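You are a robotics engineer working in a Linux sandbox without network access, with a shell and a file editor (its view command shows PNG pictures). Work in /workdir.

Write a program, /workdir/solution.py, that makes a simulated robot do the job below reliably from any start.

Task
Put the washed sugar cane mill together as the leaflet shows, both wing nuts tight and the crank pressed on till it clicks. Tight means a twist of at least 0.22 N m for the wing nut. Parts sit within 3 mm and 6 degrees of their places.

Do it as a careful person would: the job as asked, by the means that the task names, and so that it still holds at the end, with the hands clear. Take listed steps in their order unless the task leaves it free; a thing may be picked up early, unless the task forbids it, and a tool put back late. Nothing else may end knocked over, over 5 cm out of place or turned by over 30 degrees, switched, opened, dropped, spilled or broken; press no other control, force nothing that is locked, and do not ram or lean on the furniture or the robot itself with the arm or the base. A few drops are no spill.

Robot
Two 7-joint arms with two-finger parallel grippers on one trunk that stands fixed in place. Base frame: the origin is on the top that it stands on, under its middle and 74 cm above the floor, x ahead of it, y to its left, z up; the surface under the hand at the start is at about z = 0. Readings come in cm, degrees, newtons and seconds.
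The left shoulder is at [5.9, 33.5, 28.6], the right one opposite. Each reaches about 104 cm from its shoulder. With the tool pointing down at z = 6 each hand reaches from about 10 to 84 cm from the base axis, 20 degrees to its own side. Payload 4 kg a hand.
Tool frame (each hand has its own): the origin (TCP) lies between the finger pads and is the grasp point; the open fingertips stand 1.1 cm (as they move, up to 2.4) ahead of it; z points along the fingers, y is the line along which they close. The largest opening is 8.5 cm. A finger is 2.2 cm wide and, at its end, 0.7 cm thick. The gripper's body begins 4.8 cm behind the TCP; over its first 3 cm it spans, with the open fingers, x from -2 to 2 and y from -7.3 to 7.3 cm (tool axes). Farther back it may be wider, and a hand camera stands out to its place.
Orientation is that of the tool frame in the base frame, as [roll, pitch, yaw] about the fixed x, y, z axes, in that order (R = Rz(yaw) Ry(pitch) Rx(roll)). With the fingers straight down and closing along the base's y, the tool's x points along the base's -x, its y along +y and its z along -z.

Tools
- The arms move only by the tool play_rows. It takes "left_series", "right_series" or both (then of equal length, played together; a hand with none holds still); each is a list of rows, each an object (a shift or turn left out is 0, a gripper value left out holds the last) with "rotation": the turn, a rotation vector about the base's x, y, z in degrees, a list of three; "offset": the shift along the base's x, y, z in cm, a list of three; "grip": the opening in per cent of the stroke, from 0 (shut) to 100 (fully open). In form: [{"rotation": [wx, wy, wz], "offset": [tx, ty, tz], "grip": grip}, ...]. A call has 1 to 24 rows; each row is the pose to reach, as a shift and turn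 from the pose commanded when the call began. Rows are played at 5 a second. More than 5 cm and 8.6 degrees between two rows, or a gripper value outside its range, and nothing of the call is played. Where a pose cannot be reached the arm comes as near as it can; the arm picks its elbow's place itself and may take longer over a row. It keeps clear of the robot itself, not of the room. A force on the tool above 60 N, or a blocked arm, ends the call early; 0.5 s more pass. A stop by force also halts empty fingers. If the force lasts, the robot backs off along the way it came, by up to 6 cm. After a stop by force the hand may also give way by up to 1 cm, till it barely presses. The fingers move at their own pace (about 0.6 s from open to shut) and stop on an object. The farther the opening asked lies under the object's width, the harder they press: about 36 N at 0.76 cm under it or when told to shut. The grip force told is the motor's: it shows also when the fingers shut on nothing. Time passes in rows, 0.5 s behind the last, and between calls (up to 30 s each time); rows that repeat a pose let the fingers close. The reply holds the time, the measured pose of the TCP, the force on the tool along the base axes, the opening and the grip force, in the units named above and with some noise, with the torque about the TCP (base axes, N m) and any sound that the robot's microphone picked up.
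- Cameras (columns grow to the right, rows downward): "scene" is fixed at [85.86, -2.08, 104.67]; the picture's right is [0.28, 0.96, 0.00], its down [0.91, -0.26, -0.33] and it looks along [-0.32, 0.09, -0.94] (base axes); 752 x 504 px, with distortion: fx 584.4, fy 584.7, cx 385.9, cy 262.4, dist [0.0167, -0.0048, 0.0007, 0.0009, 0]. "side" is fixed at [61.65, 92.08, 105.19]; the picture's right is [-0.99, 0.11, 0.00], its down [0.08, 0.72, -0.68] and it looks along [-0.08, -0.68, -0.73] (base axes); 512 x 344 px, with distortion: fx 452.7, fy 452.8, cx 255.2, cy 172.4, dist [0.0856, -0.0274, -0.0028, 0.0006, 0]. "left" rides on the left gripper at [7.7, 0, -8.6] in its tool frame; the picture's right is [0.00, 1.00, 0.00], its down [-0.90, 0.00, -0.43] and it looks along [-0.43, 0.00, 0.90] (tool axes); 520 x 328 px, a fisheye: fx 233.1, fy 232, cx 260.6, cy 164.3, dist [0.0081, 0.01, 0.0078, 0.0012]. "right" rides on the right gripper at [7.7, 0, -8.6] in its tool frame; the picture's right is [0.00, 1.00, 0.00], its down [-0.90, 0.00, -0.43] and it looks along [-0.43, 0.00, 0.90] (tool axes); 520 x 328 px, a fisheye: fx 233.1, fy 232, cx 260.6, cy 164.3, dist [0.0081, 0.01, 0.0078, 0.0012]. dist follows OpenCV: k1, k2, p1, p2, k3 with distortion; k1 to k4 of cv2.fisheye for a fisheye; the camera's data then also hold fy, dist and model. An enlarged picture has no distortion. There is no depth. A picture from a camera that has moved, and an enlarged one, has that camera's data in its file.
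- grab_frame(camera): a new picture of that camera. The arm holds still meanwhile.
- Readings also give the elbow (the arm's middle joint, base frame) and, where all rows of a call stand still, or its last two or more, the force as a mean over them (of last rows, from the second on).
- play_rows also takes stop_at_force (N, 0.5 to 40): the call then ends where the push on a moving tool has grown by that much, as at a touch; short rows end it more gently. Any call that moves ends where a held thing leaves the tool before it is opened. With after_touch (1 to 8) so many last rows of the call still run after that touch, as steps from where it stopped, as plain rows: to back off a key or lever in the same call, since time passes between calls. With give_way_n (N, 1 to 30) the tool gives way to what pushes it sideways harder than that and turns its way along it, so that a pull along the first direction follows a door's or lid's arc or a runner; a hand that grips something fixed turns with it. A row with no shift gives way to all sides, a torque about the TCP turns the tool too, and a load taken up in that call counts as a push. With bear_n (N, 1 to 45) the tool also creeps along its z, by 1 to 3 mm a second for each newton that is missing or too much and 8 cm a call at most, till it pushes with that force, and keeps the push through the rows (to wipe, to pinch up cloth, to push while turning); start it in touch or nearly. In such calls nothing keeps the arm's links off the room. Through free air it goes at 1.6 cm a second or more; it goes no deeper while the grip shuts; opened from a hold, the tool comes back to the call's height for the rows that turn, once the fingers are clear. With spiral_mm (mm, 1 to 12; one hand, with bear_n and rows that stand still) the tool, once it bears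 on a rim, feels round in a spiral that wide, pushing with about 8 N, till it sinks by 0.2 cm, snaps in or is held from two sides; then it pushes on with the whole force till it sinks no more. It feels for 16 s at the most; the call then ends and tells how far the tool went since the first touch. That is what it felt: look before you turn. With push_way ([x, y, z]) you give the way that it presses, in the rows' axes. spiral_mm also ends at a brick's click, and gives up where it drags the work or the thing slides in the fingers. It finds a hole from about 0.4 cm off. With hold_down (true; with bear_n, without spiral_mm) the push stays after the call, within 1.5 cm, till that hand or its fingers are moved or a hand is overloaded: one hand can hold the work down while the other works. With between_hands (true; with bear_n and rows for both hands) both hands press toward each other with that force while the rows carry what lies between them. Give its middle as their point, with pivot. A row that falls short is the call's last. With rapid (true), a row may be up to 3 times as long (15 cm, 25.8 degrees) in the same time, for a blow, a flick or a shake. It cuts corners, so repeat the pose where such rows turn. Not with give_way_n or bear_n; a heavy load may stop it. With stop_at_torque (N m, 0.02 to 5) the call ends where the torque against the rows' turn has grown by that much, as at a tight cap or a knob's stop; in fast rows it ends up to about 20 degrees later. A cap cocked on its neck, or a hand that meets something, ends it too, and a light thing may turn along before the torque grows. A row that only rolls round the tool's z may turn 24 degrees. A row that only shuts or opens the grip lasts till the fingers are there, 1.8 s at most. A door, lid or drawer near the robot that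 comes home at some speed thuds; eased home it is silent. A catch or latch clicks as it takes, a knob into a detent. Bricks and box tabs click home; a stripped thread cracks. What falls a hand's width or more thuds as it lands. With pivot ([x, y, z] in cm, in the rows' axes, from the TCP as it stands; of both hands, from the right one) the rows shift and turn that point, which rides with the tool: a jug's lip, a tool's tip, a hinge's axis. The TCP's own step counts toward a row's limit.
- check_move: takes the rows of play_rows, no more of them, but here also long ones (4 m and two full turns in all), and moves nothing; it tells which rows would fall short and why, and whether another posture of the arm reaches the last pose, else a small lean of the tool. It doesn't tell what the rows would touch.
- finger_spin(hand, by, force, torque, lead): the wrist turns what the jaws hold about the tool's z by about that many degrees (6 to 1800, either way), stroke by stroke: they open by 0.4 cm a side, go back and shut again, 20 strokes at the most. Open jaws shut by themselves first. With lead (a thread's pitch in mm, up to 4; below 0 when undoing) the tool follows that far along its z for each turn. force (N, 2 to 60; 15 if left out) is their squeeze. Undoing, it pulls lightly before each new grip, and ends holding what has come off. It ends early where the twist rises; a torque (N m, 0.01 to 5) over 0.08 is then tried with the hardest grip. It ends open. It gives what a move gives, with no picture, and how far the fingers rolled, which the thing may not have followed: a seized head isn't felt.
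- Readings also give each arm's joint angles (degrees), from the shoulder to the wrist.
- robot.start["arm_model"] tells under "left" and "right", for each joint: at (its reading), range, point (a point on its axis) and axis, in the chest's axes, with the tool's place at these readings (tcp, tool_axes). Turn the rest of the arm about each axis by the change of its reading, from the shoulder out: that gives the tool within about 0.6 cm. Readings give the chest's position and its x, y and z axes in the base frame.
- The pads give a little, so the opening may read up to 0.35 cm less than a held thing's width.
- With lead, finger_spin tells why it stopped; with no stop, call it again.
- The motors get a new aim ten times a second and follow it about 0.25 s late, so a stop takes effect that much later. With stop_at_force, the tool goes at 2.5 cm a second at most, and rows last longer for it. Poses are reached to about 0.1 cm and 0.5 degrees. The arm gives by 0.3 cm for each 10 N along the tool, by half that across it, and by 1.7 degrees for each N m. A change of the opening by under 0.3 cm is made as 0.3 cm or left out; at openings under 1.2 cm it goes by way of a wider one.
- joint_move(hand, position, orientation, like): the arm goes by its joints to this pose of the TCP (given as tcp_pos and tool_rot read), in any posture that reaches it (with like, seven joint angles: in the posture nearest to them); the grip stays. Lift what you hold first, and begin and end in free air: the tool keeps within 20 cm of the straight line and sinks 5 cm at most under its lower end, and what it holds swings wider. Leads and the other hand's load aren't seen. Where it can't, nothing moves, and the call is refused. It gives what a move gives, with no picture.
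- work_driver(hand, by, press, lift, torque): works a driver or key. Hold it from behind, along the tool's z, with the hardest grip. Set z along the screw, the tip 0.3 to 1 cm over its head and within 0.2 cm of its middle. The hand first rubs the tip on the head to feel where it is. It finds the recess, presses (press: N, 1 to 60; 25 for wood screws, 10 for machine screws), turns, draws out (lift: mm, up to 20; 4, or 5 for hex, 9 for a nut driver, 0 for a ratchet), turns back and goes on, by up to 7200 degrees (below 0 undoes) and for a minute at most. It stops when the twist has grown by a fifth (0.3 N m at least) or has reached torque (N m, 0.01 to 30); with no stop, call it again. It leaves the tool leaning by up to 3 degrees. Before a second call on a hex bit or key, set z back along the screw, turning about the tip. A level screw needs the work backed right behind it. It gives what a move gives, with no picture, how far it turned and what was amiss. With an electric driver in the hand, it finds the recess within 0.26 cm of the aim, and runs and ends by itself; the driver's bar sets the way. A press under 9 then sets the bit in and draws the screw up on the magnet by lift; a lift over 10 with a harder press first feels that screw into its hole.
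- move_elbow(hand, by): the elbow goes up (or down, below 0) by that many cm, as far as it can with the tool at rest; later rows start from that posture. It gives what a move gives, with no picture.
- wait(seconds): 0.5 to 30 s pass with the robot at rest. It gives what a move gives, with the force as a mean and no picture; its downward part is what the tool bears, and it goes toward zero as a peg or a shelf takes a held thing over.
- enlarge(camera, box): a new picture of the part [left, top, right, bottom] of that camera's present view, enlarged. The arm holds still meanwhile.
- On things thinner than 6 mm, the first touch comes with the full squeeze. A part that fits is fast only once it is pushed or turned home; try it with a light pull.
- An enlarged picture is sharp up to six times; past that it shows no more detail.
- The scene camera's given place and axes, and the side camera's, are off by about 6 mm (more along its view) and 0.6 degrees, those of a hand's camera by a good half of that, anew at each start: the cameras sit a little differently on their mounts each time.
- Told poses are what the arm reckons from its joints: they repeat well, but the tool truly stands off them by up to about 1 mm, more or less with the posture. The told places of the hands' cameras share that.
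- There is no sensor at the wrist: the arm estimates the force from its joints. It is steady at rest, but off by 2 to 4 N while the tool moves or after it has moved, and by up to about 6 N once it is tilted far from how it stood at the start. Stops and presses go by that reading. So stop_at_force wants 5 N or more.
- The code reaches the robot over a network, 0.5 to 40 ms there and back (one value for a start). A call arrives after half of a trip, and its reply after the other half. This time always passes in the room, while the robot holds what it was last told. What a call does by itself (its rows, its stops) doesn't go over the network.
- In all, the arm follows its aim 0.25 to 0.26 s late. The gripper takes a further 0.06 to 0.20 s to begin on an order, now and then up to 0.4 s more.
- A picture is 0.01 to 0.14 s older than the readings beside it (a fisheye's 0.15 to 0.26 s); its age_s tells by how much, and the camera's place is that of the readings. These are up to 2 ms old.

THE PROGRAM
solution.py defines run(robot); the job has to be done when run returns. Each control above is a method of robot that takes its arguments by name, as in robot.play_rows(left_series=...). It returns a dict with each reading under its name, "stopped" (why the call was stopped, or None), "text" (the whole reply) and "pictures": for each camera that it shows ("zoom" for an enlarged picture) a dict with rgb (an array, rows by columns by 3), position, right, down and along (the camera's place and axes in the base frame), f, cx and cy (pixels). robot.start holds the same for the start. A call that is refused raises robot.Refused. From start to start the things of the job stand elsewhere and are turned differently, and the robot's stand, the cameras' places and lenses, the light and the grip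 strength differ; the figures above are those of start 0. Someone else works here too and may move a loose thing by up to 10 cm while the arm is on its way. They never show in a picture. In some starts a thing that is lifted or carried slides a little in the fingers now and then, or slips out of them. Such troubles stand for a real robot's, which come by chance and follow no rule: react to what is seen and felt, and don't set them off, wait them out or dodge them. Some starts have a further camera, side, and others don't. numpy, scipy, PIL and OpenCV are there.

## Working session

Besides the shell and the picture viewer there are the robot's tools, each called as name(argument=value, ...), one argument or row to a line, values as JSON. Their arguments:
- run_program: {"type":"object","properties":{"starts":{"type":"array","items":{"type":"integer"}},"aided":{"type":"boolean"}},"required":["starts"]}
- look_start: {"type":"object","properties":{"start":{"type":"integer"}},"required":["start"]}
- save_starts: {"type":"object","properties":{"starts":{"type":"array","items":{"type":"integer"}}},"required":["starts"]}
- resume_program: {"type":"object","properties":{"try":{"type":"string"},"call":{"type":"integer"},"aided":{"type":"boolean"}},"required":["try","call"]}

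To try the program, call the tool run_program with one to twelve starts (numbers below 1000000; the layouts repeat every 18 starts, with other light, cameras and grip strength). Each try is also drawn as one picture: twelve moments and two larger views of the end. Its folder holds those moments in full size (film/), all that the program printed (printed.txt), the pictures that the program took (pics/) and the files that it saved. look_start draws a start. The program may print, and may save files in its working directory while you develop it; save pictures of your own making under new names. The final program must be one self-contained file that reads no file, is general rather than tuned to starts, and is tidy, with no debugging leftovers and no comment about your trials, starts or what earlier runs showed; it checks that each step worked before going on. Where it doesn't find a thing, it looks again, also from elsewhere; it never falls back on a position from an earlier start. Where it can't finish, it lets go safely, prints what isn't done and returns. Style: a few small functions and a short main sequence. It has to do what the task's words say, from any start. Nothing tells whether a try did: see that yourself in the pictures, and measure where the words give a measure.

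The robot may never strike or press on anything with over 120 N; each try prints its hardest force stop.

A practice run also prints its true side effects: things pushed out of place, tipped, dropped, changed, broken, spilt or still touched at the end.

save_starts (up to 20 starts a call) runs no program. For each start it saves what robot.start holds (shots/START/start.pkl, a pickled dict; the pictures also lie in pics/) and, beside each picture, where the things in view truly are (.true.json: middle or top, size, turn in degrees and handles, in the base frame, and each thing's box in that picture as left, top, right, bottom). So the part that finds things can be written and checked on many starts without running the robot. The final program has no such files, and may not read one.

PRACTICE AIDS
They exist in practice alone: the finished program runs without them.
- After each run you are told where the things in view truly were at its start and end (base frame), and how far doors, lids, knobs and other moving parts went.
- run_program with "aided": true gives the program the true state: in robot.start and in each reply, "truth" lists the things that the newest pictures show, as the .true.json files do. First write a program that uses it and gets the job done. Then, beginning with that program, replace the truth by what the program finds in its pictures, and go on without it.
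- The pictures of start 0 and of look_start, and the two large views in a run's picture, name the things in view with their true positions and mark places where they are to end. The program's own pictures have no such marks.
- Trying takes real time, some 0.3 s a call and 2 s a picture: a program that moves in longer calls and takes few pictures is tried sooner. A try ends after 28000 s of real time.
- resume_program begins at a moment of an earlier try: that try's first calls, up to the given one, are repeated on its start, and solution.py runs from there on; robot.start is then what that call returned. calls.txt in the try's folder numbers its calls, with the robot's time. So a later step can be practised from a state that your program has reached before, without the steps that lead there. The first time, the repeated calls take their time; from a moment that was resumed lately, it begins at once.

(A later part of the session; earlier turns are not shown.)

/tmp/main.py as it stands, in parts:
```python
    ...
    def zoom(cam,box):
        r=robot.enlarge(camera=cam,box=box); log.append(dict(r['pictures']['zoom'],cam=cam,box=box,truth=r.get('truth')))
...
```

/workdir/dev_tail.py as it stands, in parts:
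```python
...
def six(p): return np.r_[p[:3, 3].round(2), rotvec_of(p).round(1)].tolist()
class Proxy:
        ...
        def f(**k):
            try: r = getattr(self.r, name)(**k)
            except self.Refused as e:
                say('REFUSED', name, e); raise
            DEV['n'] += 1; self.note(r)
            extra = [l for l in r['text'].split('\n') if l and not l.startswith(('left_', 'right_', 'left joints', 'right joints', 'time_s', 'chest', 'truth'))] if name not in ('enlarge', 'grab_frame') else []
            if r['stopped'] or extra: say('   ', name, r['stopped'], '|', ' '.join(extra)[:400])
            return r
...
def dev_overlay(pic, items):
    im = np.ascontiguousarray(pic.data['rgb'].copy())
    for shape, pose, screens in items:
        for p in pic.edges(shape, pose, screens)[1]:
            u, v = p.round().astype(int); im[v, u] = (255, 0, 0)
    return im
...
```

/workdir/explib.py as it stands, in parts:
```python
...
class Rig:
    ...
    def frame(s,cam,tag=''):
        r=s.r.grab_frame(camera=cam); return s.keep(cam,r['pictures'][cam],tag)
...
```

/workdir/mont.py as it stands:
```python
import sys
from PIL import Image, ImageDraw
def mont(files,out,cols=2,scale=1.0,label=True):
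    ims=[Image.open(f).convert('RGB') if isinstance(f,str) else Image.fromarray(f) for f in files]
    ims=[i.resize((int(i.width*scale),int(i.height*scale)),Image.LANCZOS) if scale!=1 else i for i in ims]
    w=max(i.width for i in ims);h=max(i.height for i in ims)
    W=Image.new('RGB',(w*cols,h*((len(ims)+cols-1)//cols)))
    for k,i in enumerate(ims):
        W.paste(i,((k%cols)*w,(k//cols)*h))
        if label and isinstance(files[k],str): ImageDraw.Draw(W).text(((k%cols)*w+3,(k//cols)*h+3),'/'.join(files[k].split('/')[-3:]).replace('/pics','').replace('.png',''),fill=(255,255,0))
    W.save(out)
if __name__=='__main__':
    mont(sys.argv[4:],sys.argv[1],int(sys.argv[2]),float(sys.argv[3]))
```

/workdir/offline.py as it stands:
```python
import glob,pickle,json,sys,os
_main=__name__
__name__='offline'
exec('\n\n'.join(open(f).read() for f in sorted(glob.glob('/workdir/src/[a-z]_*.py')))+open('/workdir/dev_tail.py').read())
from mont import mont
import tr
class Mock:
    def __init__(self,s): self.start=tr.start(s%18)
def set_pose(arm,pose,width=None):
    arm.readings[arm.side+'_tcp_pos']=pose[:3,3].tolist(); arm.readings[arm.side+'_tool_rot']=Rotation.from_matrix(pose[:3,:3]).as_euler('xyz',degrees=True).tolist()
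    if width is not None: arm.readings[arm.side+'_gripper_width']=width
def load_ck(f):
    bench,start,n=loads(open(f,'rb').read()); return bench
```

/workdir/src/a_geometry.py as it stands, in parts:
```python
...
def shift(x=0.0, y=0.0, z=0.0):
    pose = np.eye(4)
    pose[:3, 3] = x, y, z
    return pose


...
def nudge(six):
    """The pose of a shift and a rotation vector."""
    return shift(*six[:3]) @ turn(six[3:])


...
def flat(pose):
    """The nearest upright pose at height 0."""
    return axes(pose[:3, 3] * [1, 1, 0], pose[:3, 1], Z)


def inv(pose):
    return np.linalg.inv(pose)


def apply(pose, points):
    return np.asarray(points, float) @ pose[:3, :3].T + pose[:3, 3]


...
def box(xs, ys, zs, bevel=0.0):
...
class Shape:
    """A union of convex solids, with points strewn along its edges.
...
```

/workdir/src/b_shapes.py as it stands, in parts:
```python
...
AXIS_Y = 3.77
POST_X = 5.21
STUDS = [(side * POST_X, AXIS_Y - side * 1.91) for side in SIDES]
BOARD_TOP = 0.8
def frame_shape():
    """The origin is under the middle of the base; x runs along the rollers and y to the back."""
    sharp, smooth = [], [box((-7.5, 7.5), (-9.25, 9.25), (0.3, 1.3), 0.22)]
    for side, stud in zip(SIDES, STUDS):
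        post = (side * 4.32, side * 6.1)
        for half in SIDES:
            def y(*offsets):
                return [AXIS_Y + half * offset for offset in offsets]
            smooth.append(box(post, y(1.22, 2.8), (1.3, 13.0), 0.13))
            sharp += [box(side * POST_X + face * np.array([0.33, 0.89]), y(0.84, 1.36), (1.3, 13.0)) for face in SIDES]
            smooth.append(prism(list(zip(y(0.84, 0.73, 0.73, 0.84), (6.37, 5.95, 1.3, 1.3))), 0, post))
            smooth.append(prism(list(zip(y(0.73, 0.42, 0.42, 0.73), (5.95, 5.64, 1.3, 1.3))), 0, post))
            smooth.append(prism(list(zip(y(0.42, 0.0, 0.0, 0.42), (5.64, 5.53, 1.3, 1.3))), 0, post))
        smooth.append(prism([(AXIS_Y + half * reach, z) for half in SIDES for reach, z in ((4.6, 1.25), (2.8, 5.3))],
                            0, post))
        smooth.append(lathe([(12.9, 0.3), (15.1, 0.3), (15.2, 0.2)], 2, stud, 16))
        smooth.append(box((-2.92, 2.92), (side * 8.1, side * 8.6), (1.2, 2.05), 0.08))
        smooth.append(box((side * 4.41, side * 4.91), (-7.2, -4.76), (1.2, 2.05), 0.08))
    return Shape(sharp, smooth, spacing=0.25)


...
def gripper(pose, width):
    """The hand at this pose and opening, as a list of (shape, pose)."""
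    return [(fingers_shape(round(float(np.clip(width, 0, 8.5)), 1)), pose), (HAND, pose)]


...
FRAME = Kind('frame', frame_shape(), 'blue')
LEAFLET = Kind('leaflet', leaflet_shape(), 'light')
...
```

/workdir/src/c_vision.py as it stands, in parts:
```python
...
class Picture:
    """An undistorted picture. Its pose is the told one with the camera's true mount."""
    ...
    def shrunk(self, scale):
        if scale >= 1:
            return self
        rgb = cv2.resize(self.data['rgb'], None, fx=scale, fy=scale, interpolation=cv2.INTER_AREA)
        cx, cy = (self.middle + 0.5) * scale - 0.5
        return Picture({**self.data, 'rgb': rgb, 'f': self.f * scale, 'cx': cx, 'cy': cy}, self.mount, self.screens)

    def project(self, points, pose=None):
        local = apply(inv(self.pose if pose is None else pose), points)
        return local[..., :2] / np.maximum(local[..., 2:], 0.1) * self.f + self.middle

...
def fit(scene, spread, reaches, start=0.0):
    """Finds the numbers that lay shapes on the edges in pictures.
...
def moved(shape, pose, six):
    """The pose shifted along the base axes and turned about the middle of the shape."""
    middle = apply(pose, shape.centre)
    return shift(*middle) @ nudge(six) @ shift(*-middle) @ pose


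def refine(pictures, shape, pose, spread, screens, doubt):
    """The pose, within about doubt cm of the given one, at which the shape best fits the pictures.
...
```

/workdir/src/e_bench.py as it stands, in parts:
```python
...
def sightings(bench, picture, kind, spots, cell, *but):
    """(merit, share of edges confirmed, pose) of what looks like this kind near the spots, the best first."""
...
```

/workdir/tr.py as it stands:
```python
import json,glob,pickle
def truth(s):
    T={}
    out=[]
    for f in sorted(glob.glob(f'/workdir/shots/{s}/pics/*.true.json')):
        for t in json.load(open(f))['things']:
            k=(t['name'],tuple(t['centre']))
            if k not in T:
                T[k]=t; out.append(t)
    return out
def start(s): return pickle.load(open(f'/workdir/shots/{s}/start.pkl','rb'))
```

```bash
cd /workdir && for s in 21 24; do grep -v final runs/012_start$s/log.txt | cut -c1-220; done; python3 mont.py /tmp/a.png 3 1 runs/012_start*/d*leaflet.jpg
```

```text
[13 13s] sightings frame [(2.04, 0.56), (1.62, 0.42), (1.06, 0.2), (0.87, 0.11), (0.85, 0.13)] err [0.37, -0.3, -0.08] yaw 163.8/164.0 tilt 0.6/0 (call 13)
[17 17s] sightings leaflet [(1.31, 0.41), (1.12, 0.29), (1.01, 0.24), (0.92, 0.17), (0.72, 0.08)] err [66.09, -21.59, -0.17] yaw 44.5/131.0 tilt 0.6/0 (call 17)
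[17 18s] sightings leaflet [(1.49, 0.4), (1.36, 0.31), (1.17, 0.21), (1.11, 0.2), (0.95, 0.15)] err [-7.69, 8.25, -0.09] yaw 131.3/131.0 tilt 1.9/0 (call 17)
Traceback (most recent call last):
  File "solution.py", line 1082, in run
    try: dev_main(bench)
         ~~~~~~~~^^^^^^^
  File "solution.py", line 1075, in dev_main
    survey(bench)
    ~~~~~~^^^^^^^
  File "solution.py", line 958, in survey
    calibrate(bench, arm)
    ~~~~~~~~~^^^^^^^^^^^^
  File "solution.py", line 1044, in g
    r = f(*a, **k)
  File "solution.py", line 1044, in g
    r = f(*a, **k)
  File "solution.py", line 940, in calibrate
    raise Trouble('the frame is not where it seemed to be')
<run_path>.Trouble: the frame is not where it seemed to be
[33 28s] CHECKPOINT end
[33 28s] cpu 5.256311321
[13 14s] sightings frame [(2.42, 0.71), (1.93, 0.48), (1.56, 0.42), (1.16, 0.27), (0.95, 0.1)] err [-1.0, 0.45, -0.03] yaw 126.9/127.0 tilt 0.5/0 (call 13)
[17 18s] sightings leaflet [(1.68, 0.56), (0.91, 0.17), (0.85, 0.14), (0.71, 0.12), (0.55, 0.04)] err [68.71, -33.44, -0.16] yaw 45.4/128.0 tilt 0.2/0 (call 17)
[17 18s] sightings leaflet [(1.6, 0.46), (1.2, 0.28), (1.16, 0.26), (1.14, 0.21), (1.09, 0.22)] err [-0.02, -1.32, -0.16] yaw 120.0/128.0 tilt 4.5/0 (call 17)
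[34 29s] calibrated right [0.09, -0.35, -0.07, -0.3, -0.1, 0.2] err [-0.04, 0.06, 0.15] yaw 126.3/127.0 tilt 0.0/0 (call 34)
[34 29s]    shares [0.77, 0.82, 0.85, 0.74]
[52 41s] calibrated left [0.25, 0.36, 0.37, -0.0, -0.0, 0.5] err [-0.08, 0.03, 0.15] yaw 126.0/127.0 tilt 0.0/0 (call 52)
[52 41s]    shares [0.83, 0.84, 0.77, 0.76]
[55 45s] sightings long board [(2.64, 0.84), (1.68, 0.5), (1.51, 0.45), (1.48, 0.38), (0.69, 0.06)] err [-0.03, -0.17, 0.03] yaw -48.8/131.0 tilt 3.9/0 (call 52)
[55 45s] sightings wide board [(2.42, 0.67), (1.76, 0.49), (0.73, 0.09), (0.66, 0.06), (0.65, 0.08)] err [-0.07, -0.02, -0.55] yaw 135.3/135.0 tilt 1.0/0 (call 52)
[55 46s] sightings top plate [(2.73, 0.7), (1.44, 0.4), (1.07, 0.36), (0.69, 0.1), (0.68, 0.09)] err [-0.05, -0.07, 0.39] yaw 49.3/49.0 tilt 2.4/4 (call 55)
[55 47s] sightings crank [(3.21, 0.95), (1.42, 0.35), (1.4, 0.3), (1.36, 0.32), (1.12, 0.21)] err [-0.23, 0.03, 0.01] yaw 130.8/-139.0 tilt 90.2/90 (call 55)
[55 52s] sightings bearing block [(2.88, 0.86), (2.57, 0.73), (1.8, 0.46), (1.72, 0.41), (1.7, 0.42)] err [-0.01, 0.03, 0.01] yaw -161.1/19.0 tilt 0.7/0 (call 55)
[55 56s] sightings bearing block [(2.57, 0.73), (1.8, 0.46), (1.8, 0.48), (1.7, 0.42), (1.66, 0.4)] err [-0.06, 0.09, 0.01] yaw -169.5/-170.0 tilt 0.5/0 (call 55)
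[55 57s] sightings juice pan [(2.48, 0.62), (2.2, 0.58), (1.38, 0.37), (1.31, 0.36), (1.27, 0.33)] err [-0.01, 0.04, 0.04] yaw -40.9/-41.0 tilt 2.2/0 (call 55)
[55 58s] sightings drive roller [(2.42, 0.69), (2.06, 0.54), (1.42, 0.35), (1.41, 0.38), (1.2, 0.33)] err [-0.16, -0.13, 0.01] yaw 130.7/-139.0 tilt 1.1/90 (call 55)
[55 59s] sightings lower roller [(2.05, 0.57), (1.26, 0.38), (1.17, 0.28), (0.98, 0.25), (0.91, 0.2)] err [-0.15, -0.02, -0.04] yaw -48.9/-140.0 tilt 0.1/90 (call 55)
[55 65s] sightings wing nut [(2.71, 0.75), (2.48, 0.79), (1.82, 0.52), (1.33, 0.34), (1.23, 0.32)] err [-0.34, 0.13, -0.04] yaw -22.3/-22.0 tilt 91.2/90 (call 55)
[55 71s] sightings wing nut [(2.48, 0.79), (1.58, 0.55), (1.54, 0.54), (1.41, 0.45), (1.28, 0.36)] err [-0.24, 0.38, -0.78] yaw -47.9/131.0 tilt 0.4/0 (call 55)
[55 72s] sightings sieve [(2.36, 0.79), (1.87, 0.53), (1.4, 0.37), (1.34, 0.38), (1.27, 0.34)] err [0.09, 0.02, -0.0] yaw 135.0/135.0 tilt 3.2/0 (call 55)
[55 72s] CHECKPOINT survey
[55 72s] /workdir/runs/012_start24 True
[55 72s] CHECKPOINT end
[55 72s] cpu 35.782509954
```

```bash
cd /workdir && ls runs/012_start21 runs/012_start21/pics | head -60 | tr '\n' ' '; python3 mont.py /tmp/a.png 3 1 runs/012_start21/d*leaflet.jpg runs/012_start24/d*leaflet.jpg $(ls runs/012_start21/pics/*zoom.png | tail -4)
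```

```text
runs/012_start21: calls.txt ck_0033_end.pkl d0017_001_leaflet.jpg film film.png log.txt pics printed.txt solution.py  runs/012_start21/pics: 000_left.json 000_left.png 000_right.json 000_right.png 000_scene.json 000_scene.png 000_side.json 000_side.png 007_zoom.json 007_zoom.png 008_zoom.json 008_zoom.png 009_zoom.json 009_zoom.png 010_zoom.json 010_zoom.png 011_zoom.json 011_zoom.png 012_zoom.json 012_zoom.png 013_zoom.json 013_zoom.png 014_zoom.json 014_zoom.png 015_zoom.json 015_zoom.png 020_zoom.json 020_zoom.png 025_zoom.json 025_zoom.png 030_zoom.json 030_zoom.png 035_zoom.json 035_zoom.png 039_zoom.json 039_zoom.png 
```

View /tmp/a.png

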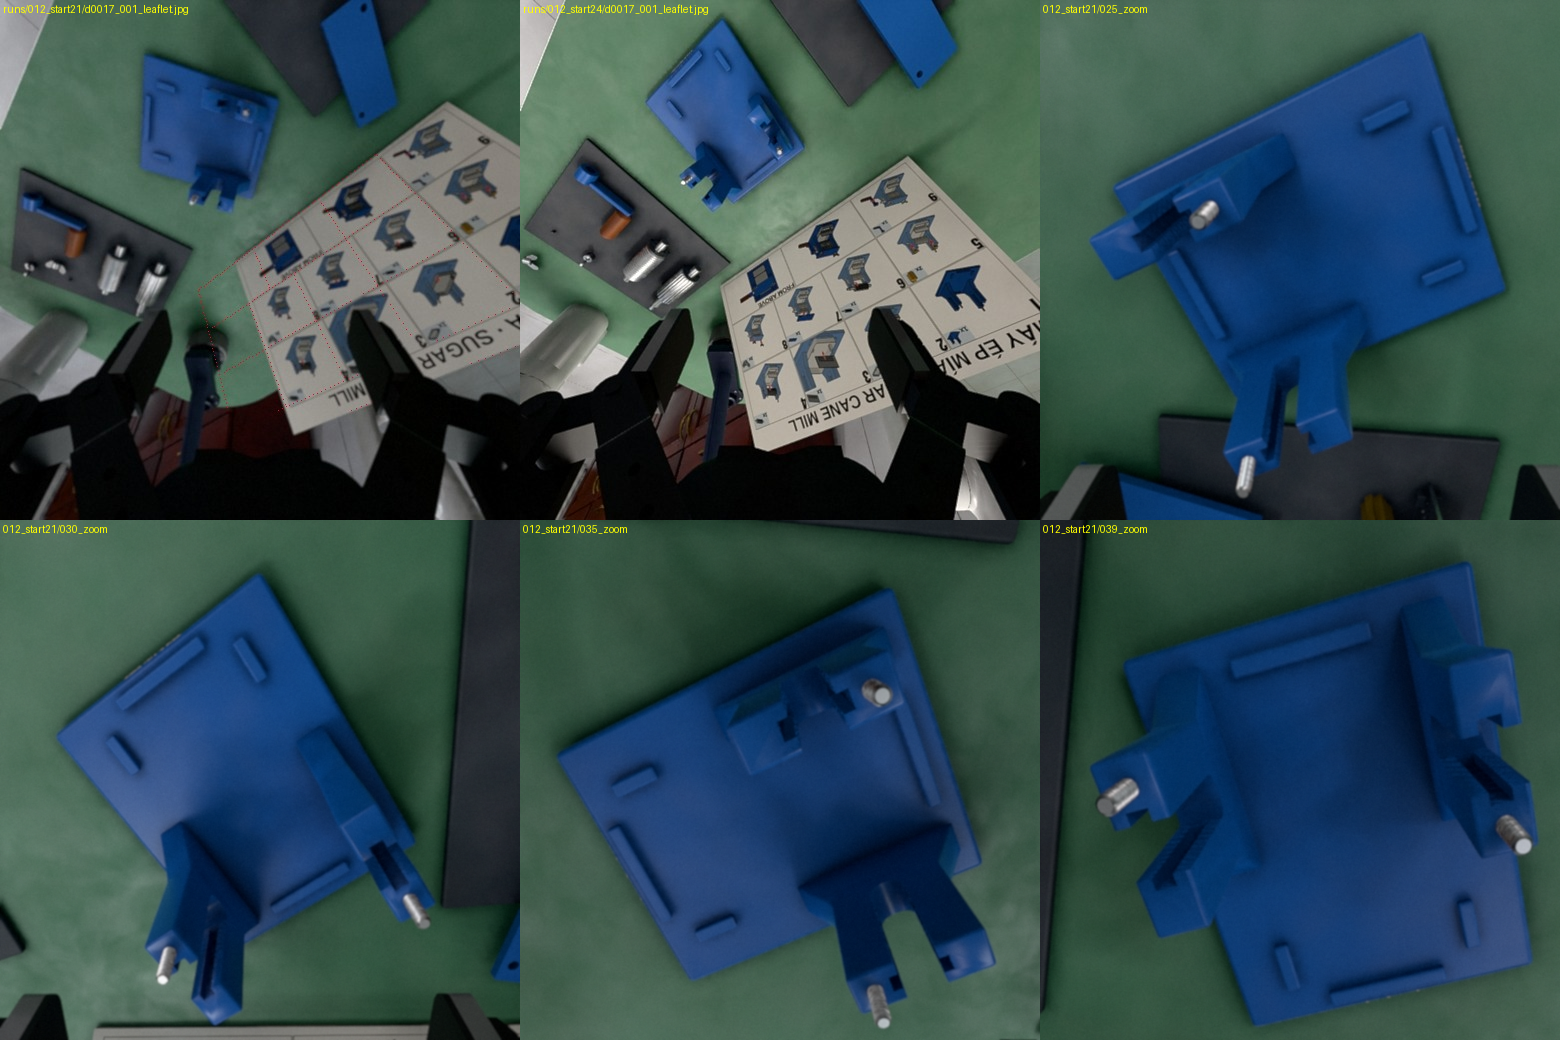

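```bash
cd /workdir && cat runs/012_start21/pics/025_zoom.json; cat >> offline.py <<'E'
def load_pic(f,arm=None,width=8.5,mount=np.eye(4)):
    d=json.load(open(f[:-4]+'.json')); d={k:np.array(v) if isinstance(v,list) else v for k,v in d.items()}; d['rgb']=cv2.imread(f)[...,::-1].copy()
    P=Picture(d,mount)
    if arm: P.screens=gripper(P.told@inv(arm.camera),width)
    return P
def show(pics,items,out='/tmp/a.png',cols=3,scale=1):
    mont([dev_overlay(p,[(s,q,[]) for s,q in items]) for p in pics],out,cols,scale)
E
cat > /tmp/t.py <<'E'
exec(open('/workdir/offline.py').read())
b=load_ck('runs/012_start21/ck_0033_end.pkl')
P=[load_pic(f,b.right) for f in sorted(glob.glob('runs/012_start21/pics/*zoom.png'))[-4:]]
print(six(b.frame.pose))
r,s=refine(P,FRAME.shape,flat(b.frame.pose),[2,2,.01,.01,.01,4],[],2.5); print(six(r),s)
show(P,[(FRAME.shape,r)],cols=4,scale=.8)
E
python3 /tmp/t.py
```

```text
{"position": [40.67, 0.12, 33.66], "right": [0.6396, 0.7687, 0.004], "down": [0.6937, -0.5795, 0.4277], "along": [0.331, -0.2708, -0.904], "f": 556.8, "cx": 281.6, "cy": 358.2, "age_s": 0.226}[46.83, -4.85, -0.23, -0.6, -0.6, 163.8]
[46.44, -4.65, -0.0, 0.0, -0.0, 163.4] 0.27093007973063243
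```

View /tmp/a.png

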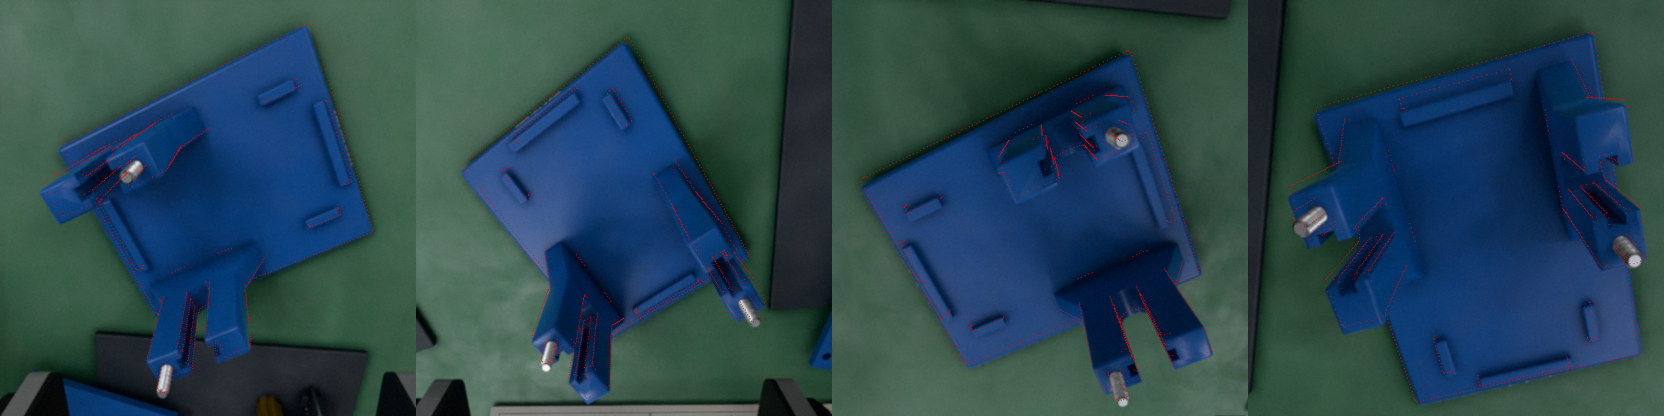

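```bash
cd /workdir && cat >> /tmp/t.py <<'E'
numbers=0.0
for scale in (0.3, 0.6, 1.0):
    small = [picture.shrunk(scale) for picture in P]
    numbers, shares = fit(lambda n: [(p, p.told @ nudge(n[6:]), FRAME.shape, moved(FRAME.shape, r, n[:6]), []) for p in small],[1, 1, 0.01, 0.01, 0.01, 2, 0.4, 0.4, 0.6, 0.4, 0.4, 0.4], (5, 4, 3, 2), numbers)
    print(numbers.round(2),np.round(shares,2))
for p in P: p.mount=nudge(numbers[6:])
show(P,[(FRAME.shape,moved(FRAME.shape,r,numbers[:6]))],cols=2,scale=1.5)
E
python3 /tmp/t.py
```

```text
[46.83, -4.85, -0.23, -0.6, -0.6, 163.8]
[46.44, -4.65, -0.0, 0.0, -0.0, 163.4] 0.27093007973063243
[-0.11 -0.04  0.   -0.    0.    0.93  0.08 -0.41  0.11 -0.21 -0.05 -0.01] [0.8  0.86 0.8  0.79]
[-0.1  -0.04  0.   -0.    0.    0.92  0.07 -0.44  0.11 -0.28 -0.03  0.01] [0.81 0.84 0.75 0.73]
[-0.1  -0.04  0.   -0.    0.    0.9   0.08 -0.47  0.13 -0.34 -0.06 -0.01] [0.71 0.75 0.67 0.63]
```

View /tmp/a.png

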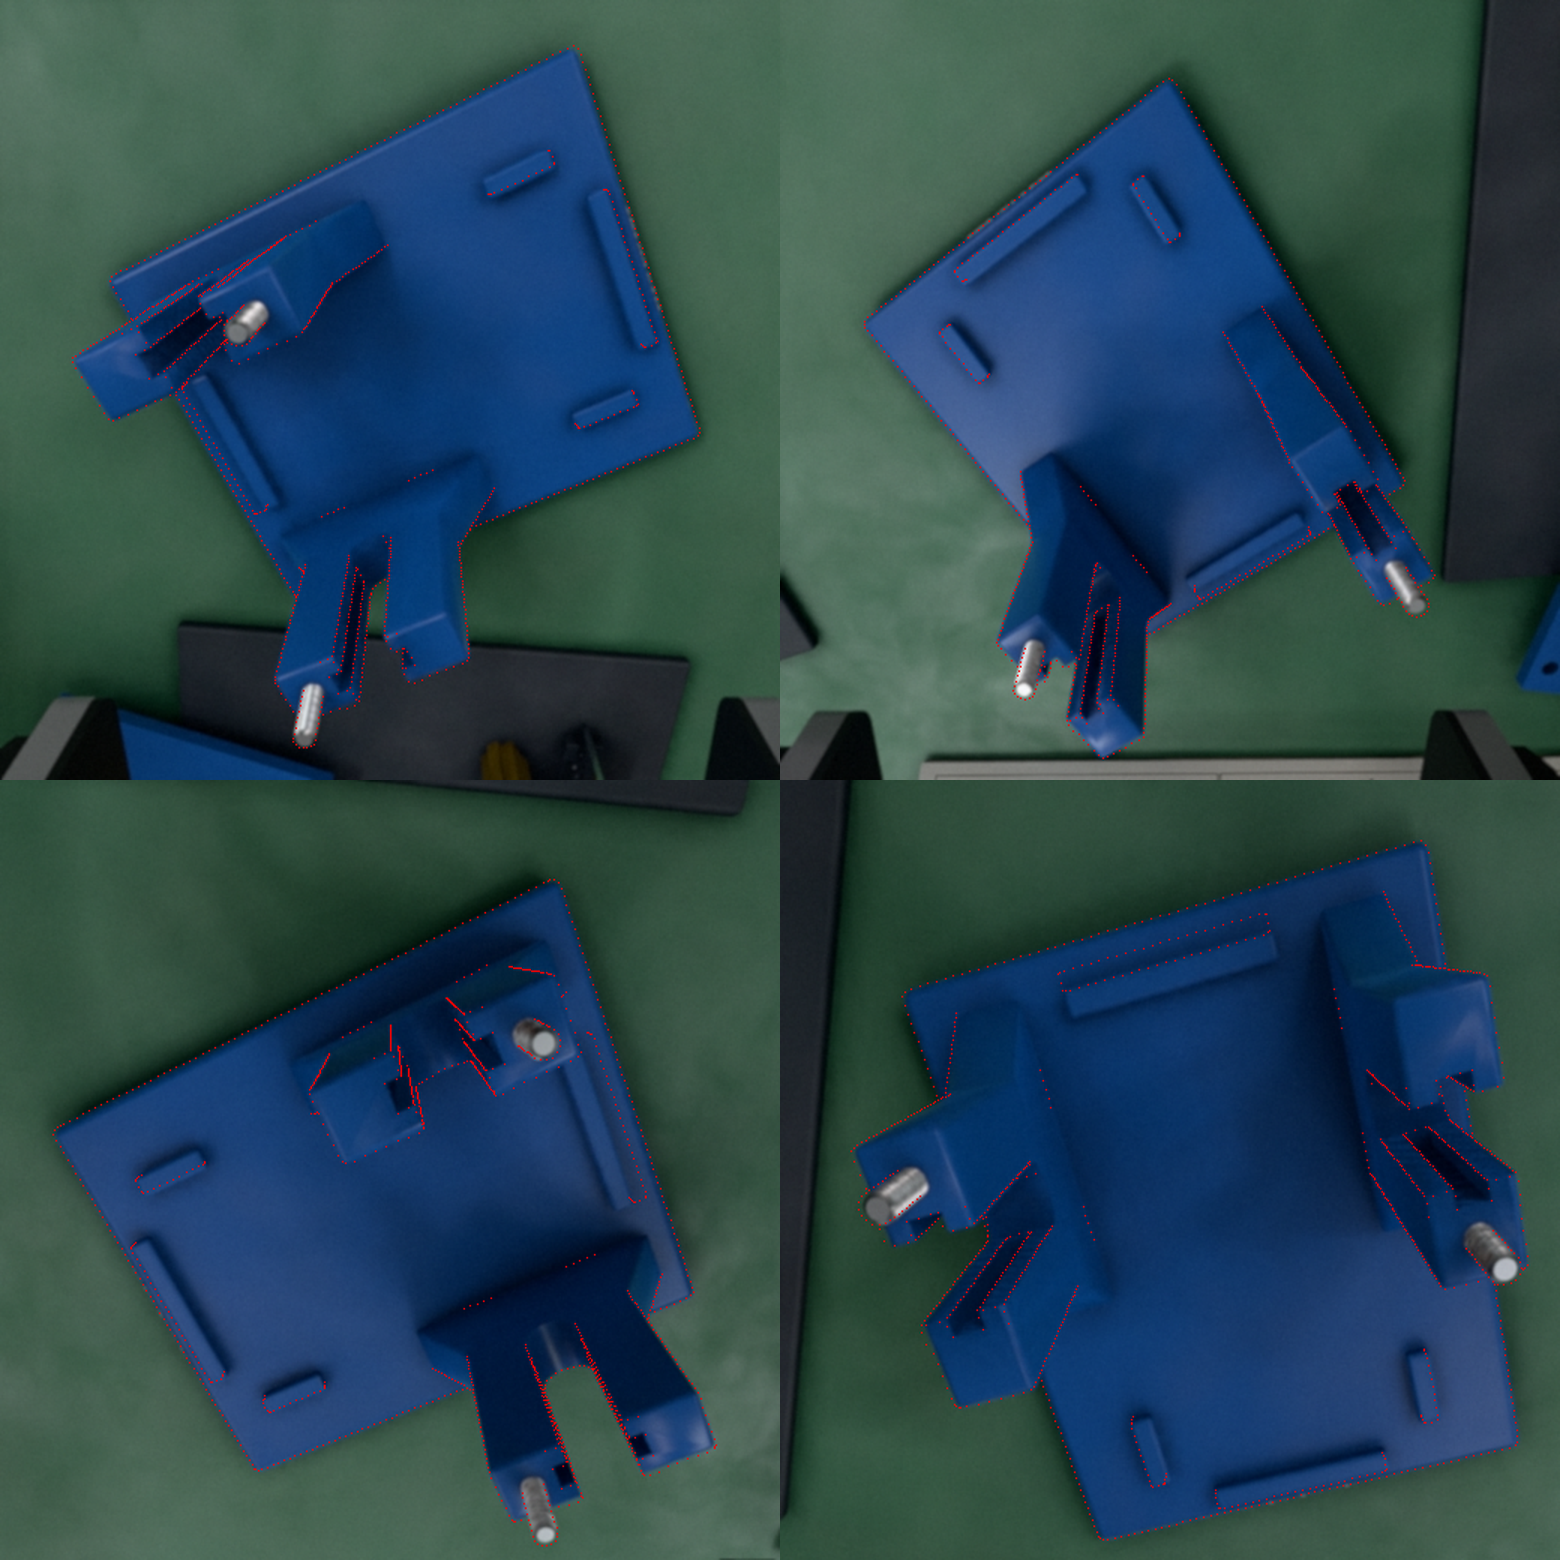

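```bash
cd /workdir && cat > /tmp/t.py <<'E'
exec(open('/workdir/offline.py').read())
b=load_ck('runs/012_start24/ck_0055_survey.pkl')
F=sorted(glob.glob('runs/012_start24/pics/*zoom.png'))[-8:]
P=[load_pic(f,a,8.5,a.mount) for f,a in zip(F,[b.right]*4+[b.left]*4)]
pose=b.frame.pose
for name,c,half in (('back',(0,7.95),(2.92,.25)),('front',(0,-7.95),(2.92,.25)),('side+',(4.66,-5.98),(.25,1.22)),('side-',(-4.66,-5.98),(.25,1.22))):
    S=Shape([],[box((-half[0],half[0]),(-half[1],half[1]),(1.25,2.05),.08),],spacing=.1)
    q,s=refine(P,S,pose@shift(*c,0),[.3,.3,.1,.01,.01,.01],[(FRAME.shape,pose@shift(z=-.85))],0.4); print(name,six(inv(pose)@q),s)
E
python3 /tmp/t.py
```

```text
back [0.06, 7.86, 0.15, 0.0, 0.0, -0.0] 0.295609171411975
front [-0.02, -7.67, -0.1, 0.0, -0.0, -0.0] 0.21557416597533186
side+ [4.63, -6.02, 0.05, -0.0, 0.0, -0.0] 0.26022301452056185
side- [-4.62, -5.99, -0.02, 0.0, -0.0, 0.0] 0.31456941253790416
```

```bash
cd /workdir && cat > /tmp/t.py <<'E'
exec(open('/workdir/offline.py').read())
b=load_ck('runs/012_start24/ck_0055_survey.pkl')
F=sorted(glob.glob('runs/012_start24/pics/*zoom.png'))[-8:]
P=[load_pic(f,a,8.5,a.mount) for f,a in zip(F,[b.right]*4+[b.left]*4)]
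pose=b.frame.pose
# rectify at z=2.05
ims=[]
for p in P[:6]:
    xs,ys=np.meshgrid(np.arange(-8,8,.04),np.arange(10,-10,-.04))
    px=p.project(apply(pose,np.dstack([xs,ys,0*xs+2.05]).reshape(-1,3))).reshape(*xs.shape,2).astype(np.float32)
    im=cv2.remap(p.data['rgb'],px,None,cv2.INTER_CUBIC); im=np.clip(im*1.7,0,255).astype(np.uint8)
    for y in (-8.5,-8,-7.5,7.5,8,8.5): im[int((10-y)/.04),100:300:6]=(255,0,0)
    for x in (-5,-4.5,4.5,5): im[380:440:6,int((x+8)/.04)]=(255,0,0)
    ims.append(im)
mont(ims,'/tmp/a.png',3,1.3)
E
python3 /tmp/t.py
```

```text
(no output)
```

View /tmp/a.png

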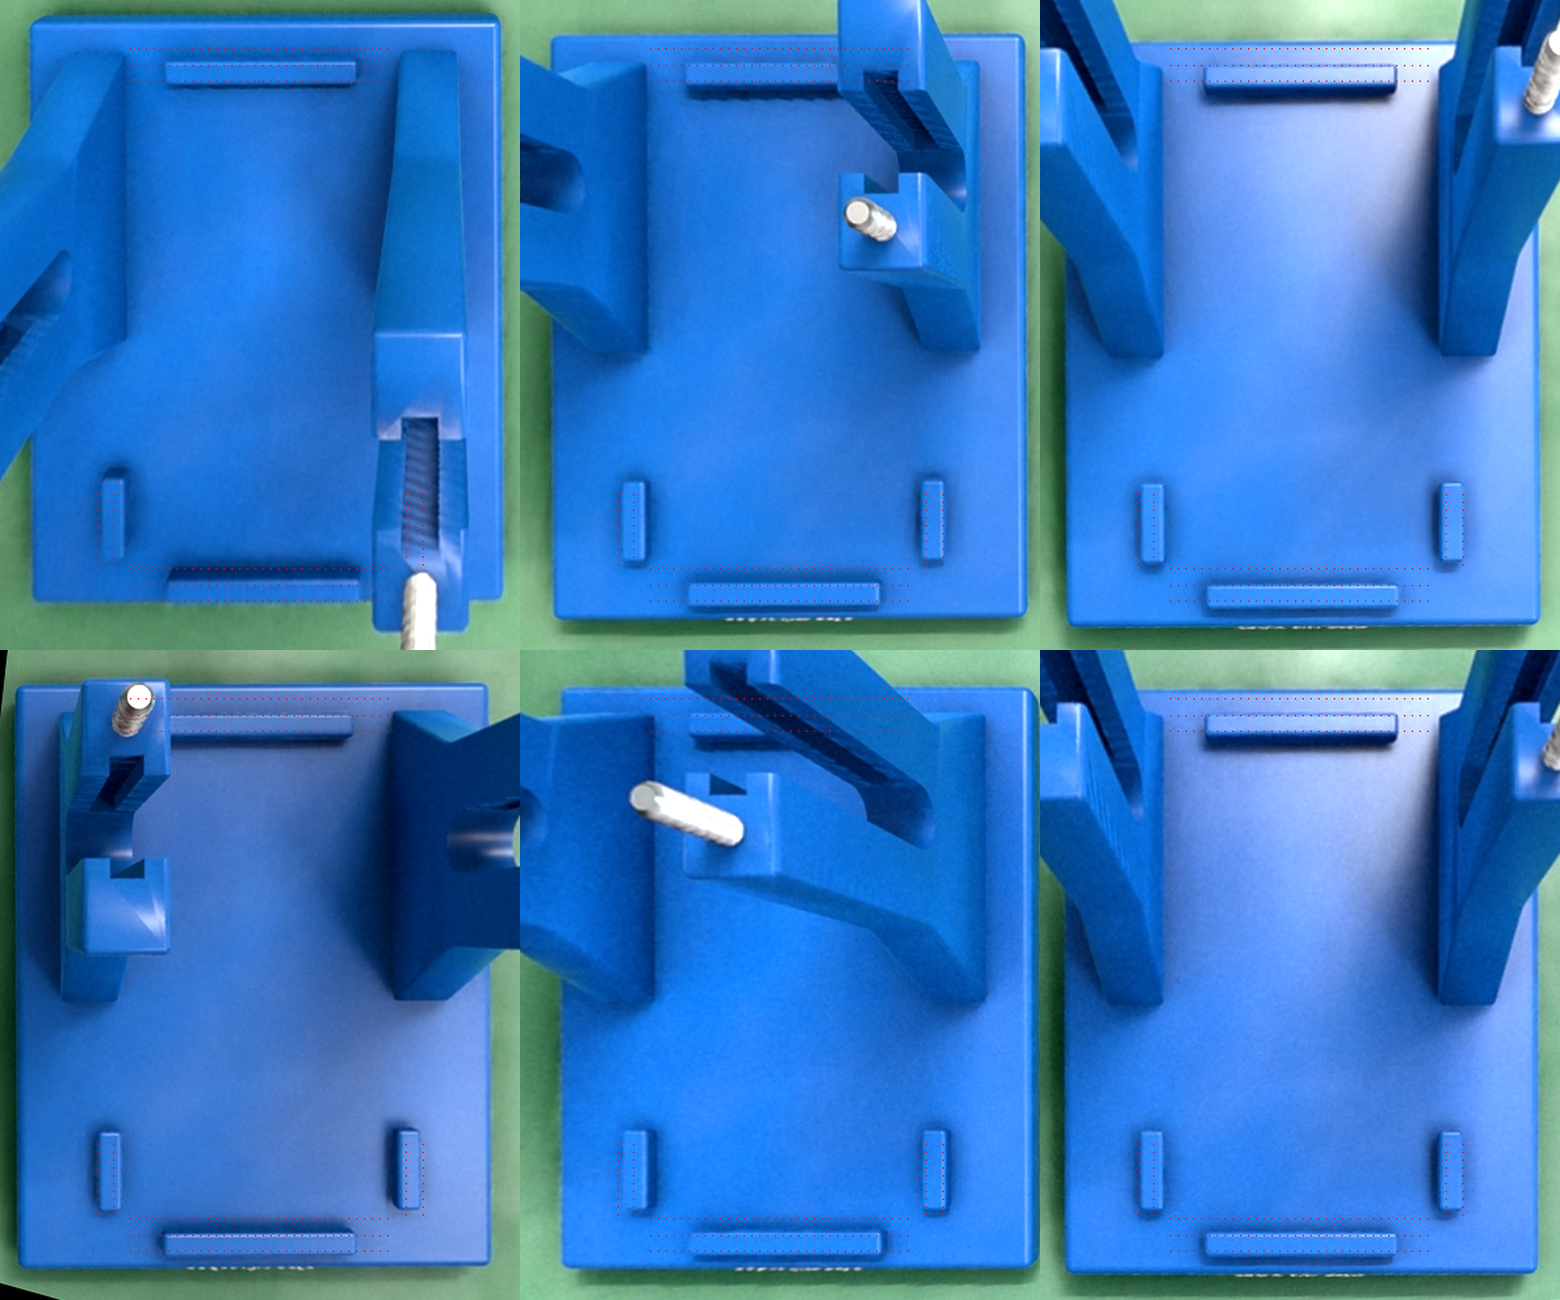

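```bash
cd /workdir && python3 - <<'E'
p='src/b_shapes.py'; s=open(p).read()
s=s.replace("box((-2.92, 2.92), (side * 8.1, side * 8.6), (1.2, 2.05), 0.08)","box((-2.92, 2.92), (PAN_Y + side * 7.7, PAN_Y + side * 8.3), (1.2, 2.08), 0.08)")
s=s.replace("box((side * 4.41, side * 4.91), (-7.2, -4.76), (1.2, 2.05), 0.08)","box((side * 4.3, side * 4.9), (-7.2, -4.8), (1.2, 2.08), 0.08)")
s=s.replace("POST_X = 5.21\n","PAN_Y = -0.25\nPOST_X = 5.21\n")
open(p,'w').write(s)
E
cat > /tmp/t.py <<'E'
exec(open('/workdir/offline.py').read())
for s,ck in((21,'ck_0033_end'),(24,'ck_0055_survey')):
    b=load_ck(f'runs/012_start{s}/{ck}.pkl'); b.things=b.things[:1]
    P=load_pic(f'runs/012_start{s}/pics/020_zoom.png',b.right)
    spots=[np.array([x,y,0.]) for x in range(12,44,6) for y in range(-42,24,6)]
    t=time.time()
    S=sightings(b,P,LEAFLET,spots,4)
    print(s,time.time()-t,[t for t in tr.truth(s%18) if 'leaf' in t['name']][0]['centre'])
    for m,sh,p in S: print('  ',round(m,2),round(sh,2),six(p))
E
python3 /tmp/t.py
```

```text
21 1.1183054447174072 [29.9, -30.0, 13.3]
   1.54 0.4 [28.74, -29.75, 0.06, -2.3, 0.7, 133.7]
   1.17 0.26 [33.25, -22.46, -0.02, -1.5, 3.0, 131.5]
   1.07 0.17 [13.42, -17.28, 0.01, -0.4, 2.1, -168.4]
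   1.03 0.14 [5.0, -17.58, 0.01, 3.5, -2.0, -159.9]
   0.99 0.16 [23.54, -15.49, 0.02, -1.4, -0.0, 174.0]
24 1.236781358718872 [21.0, -21.6, 13.3]
   1.6 0.42 [19.02, -20.33, 0.03, -3.7, 1.0, 132.8]
   1.29 0.27 [8.62, -6.1, 0.01, -1.9, 1.9, 178.5]
   1.25 0.31 [24.56, -12.11, -0.02, -0.8, -0.7, 126.1]
   1.21 0.28 [7.27, -4.6, -0.01, -1.7, 0.6, 155.0]
   1.12 0.23 [18.8, -13.65, 0.01, 1.6, 1.1, 157.4]
```

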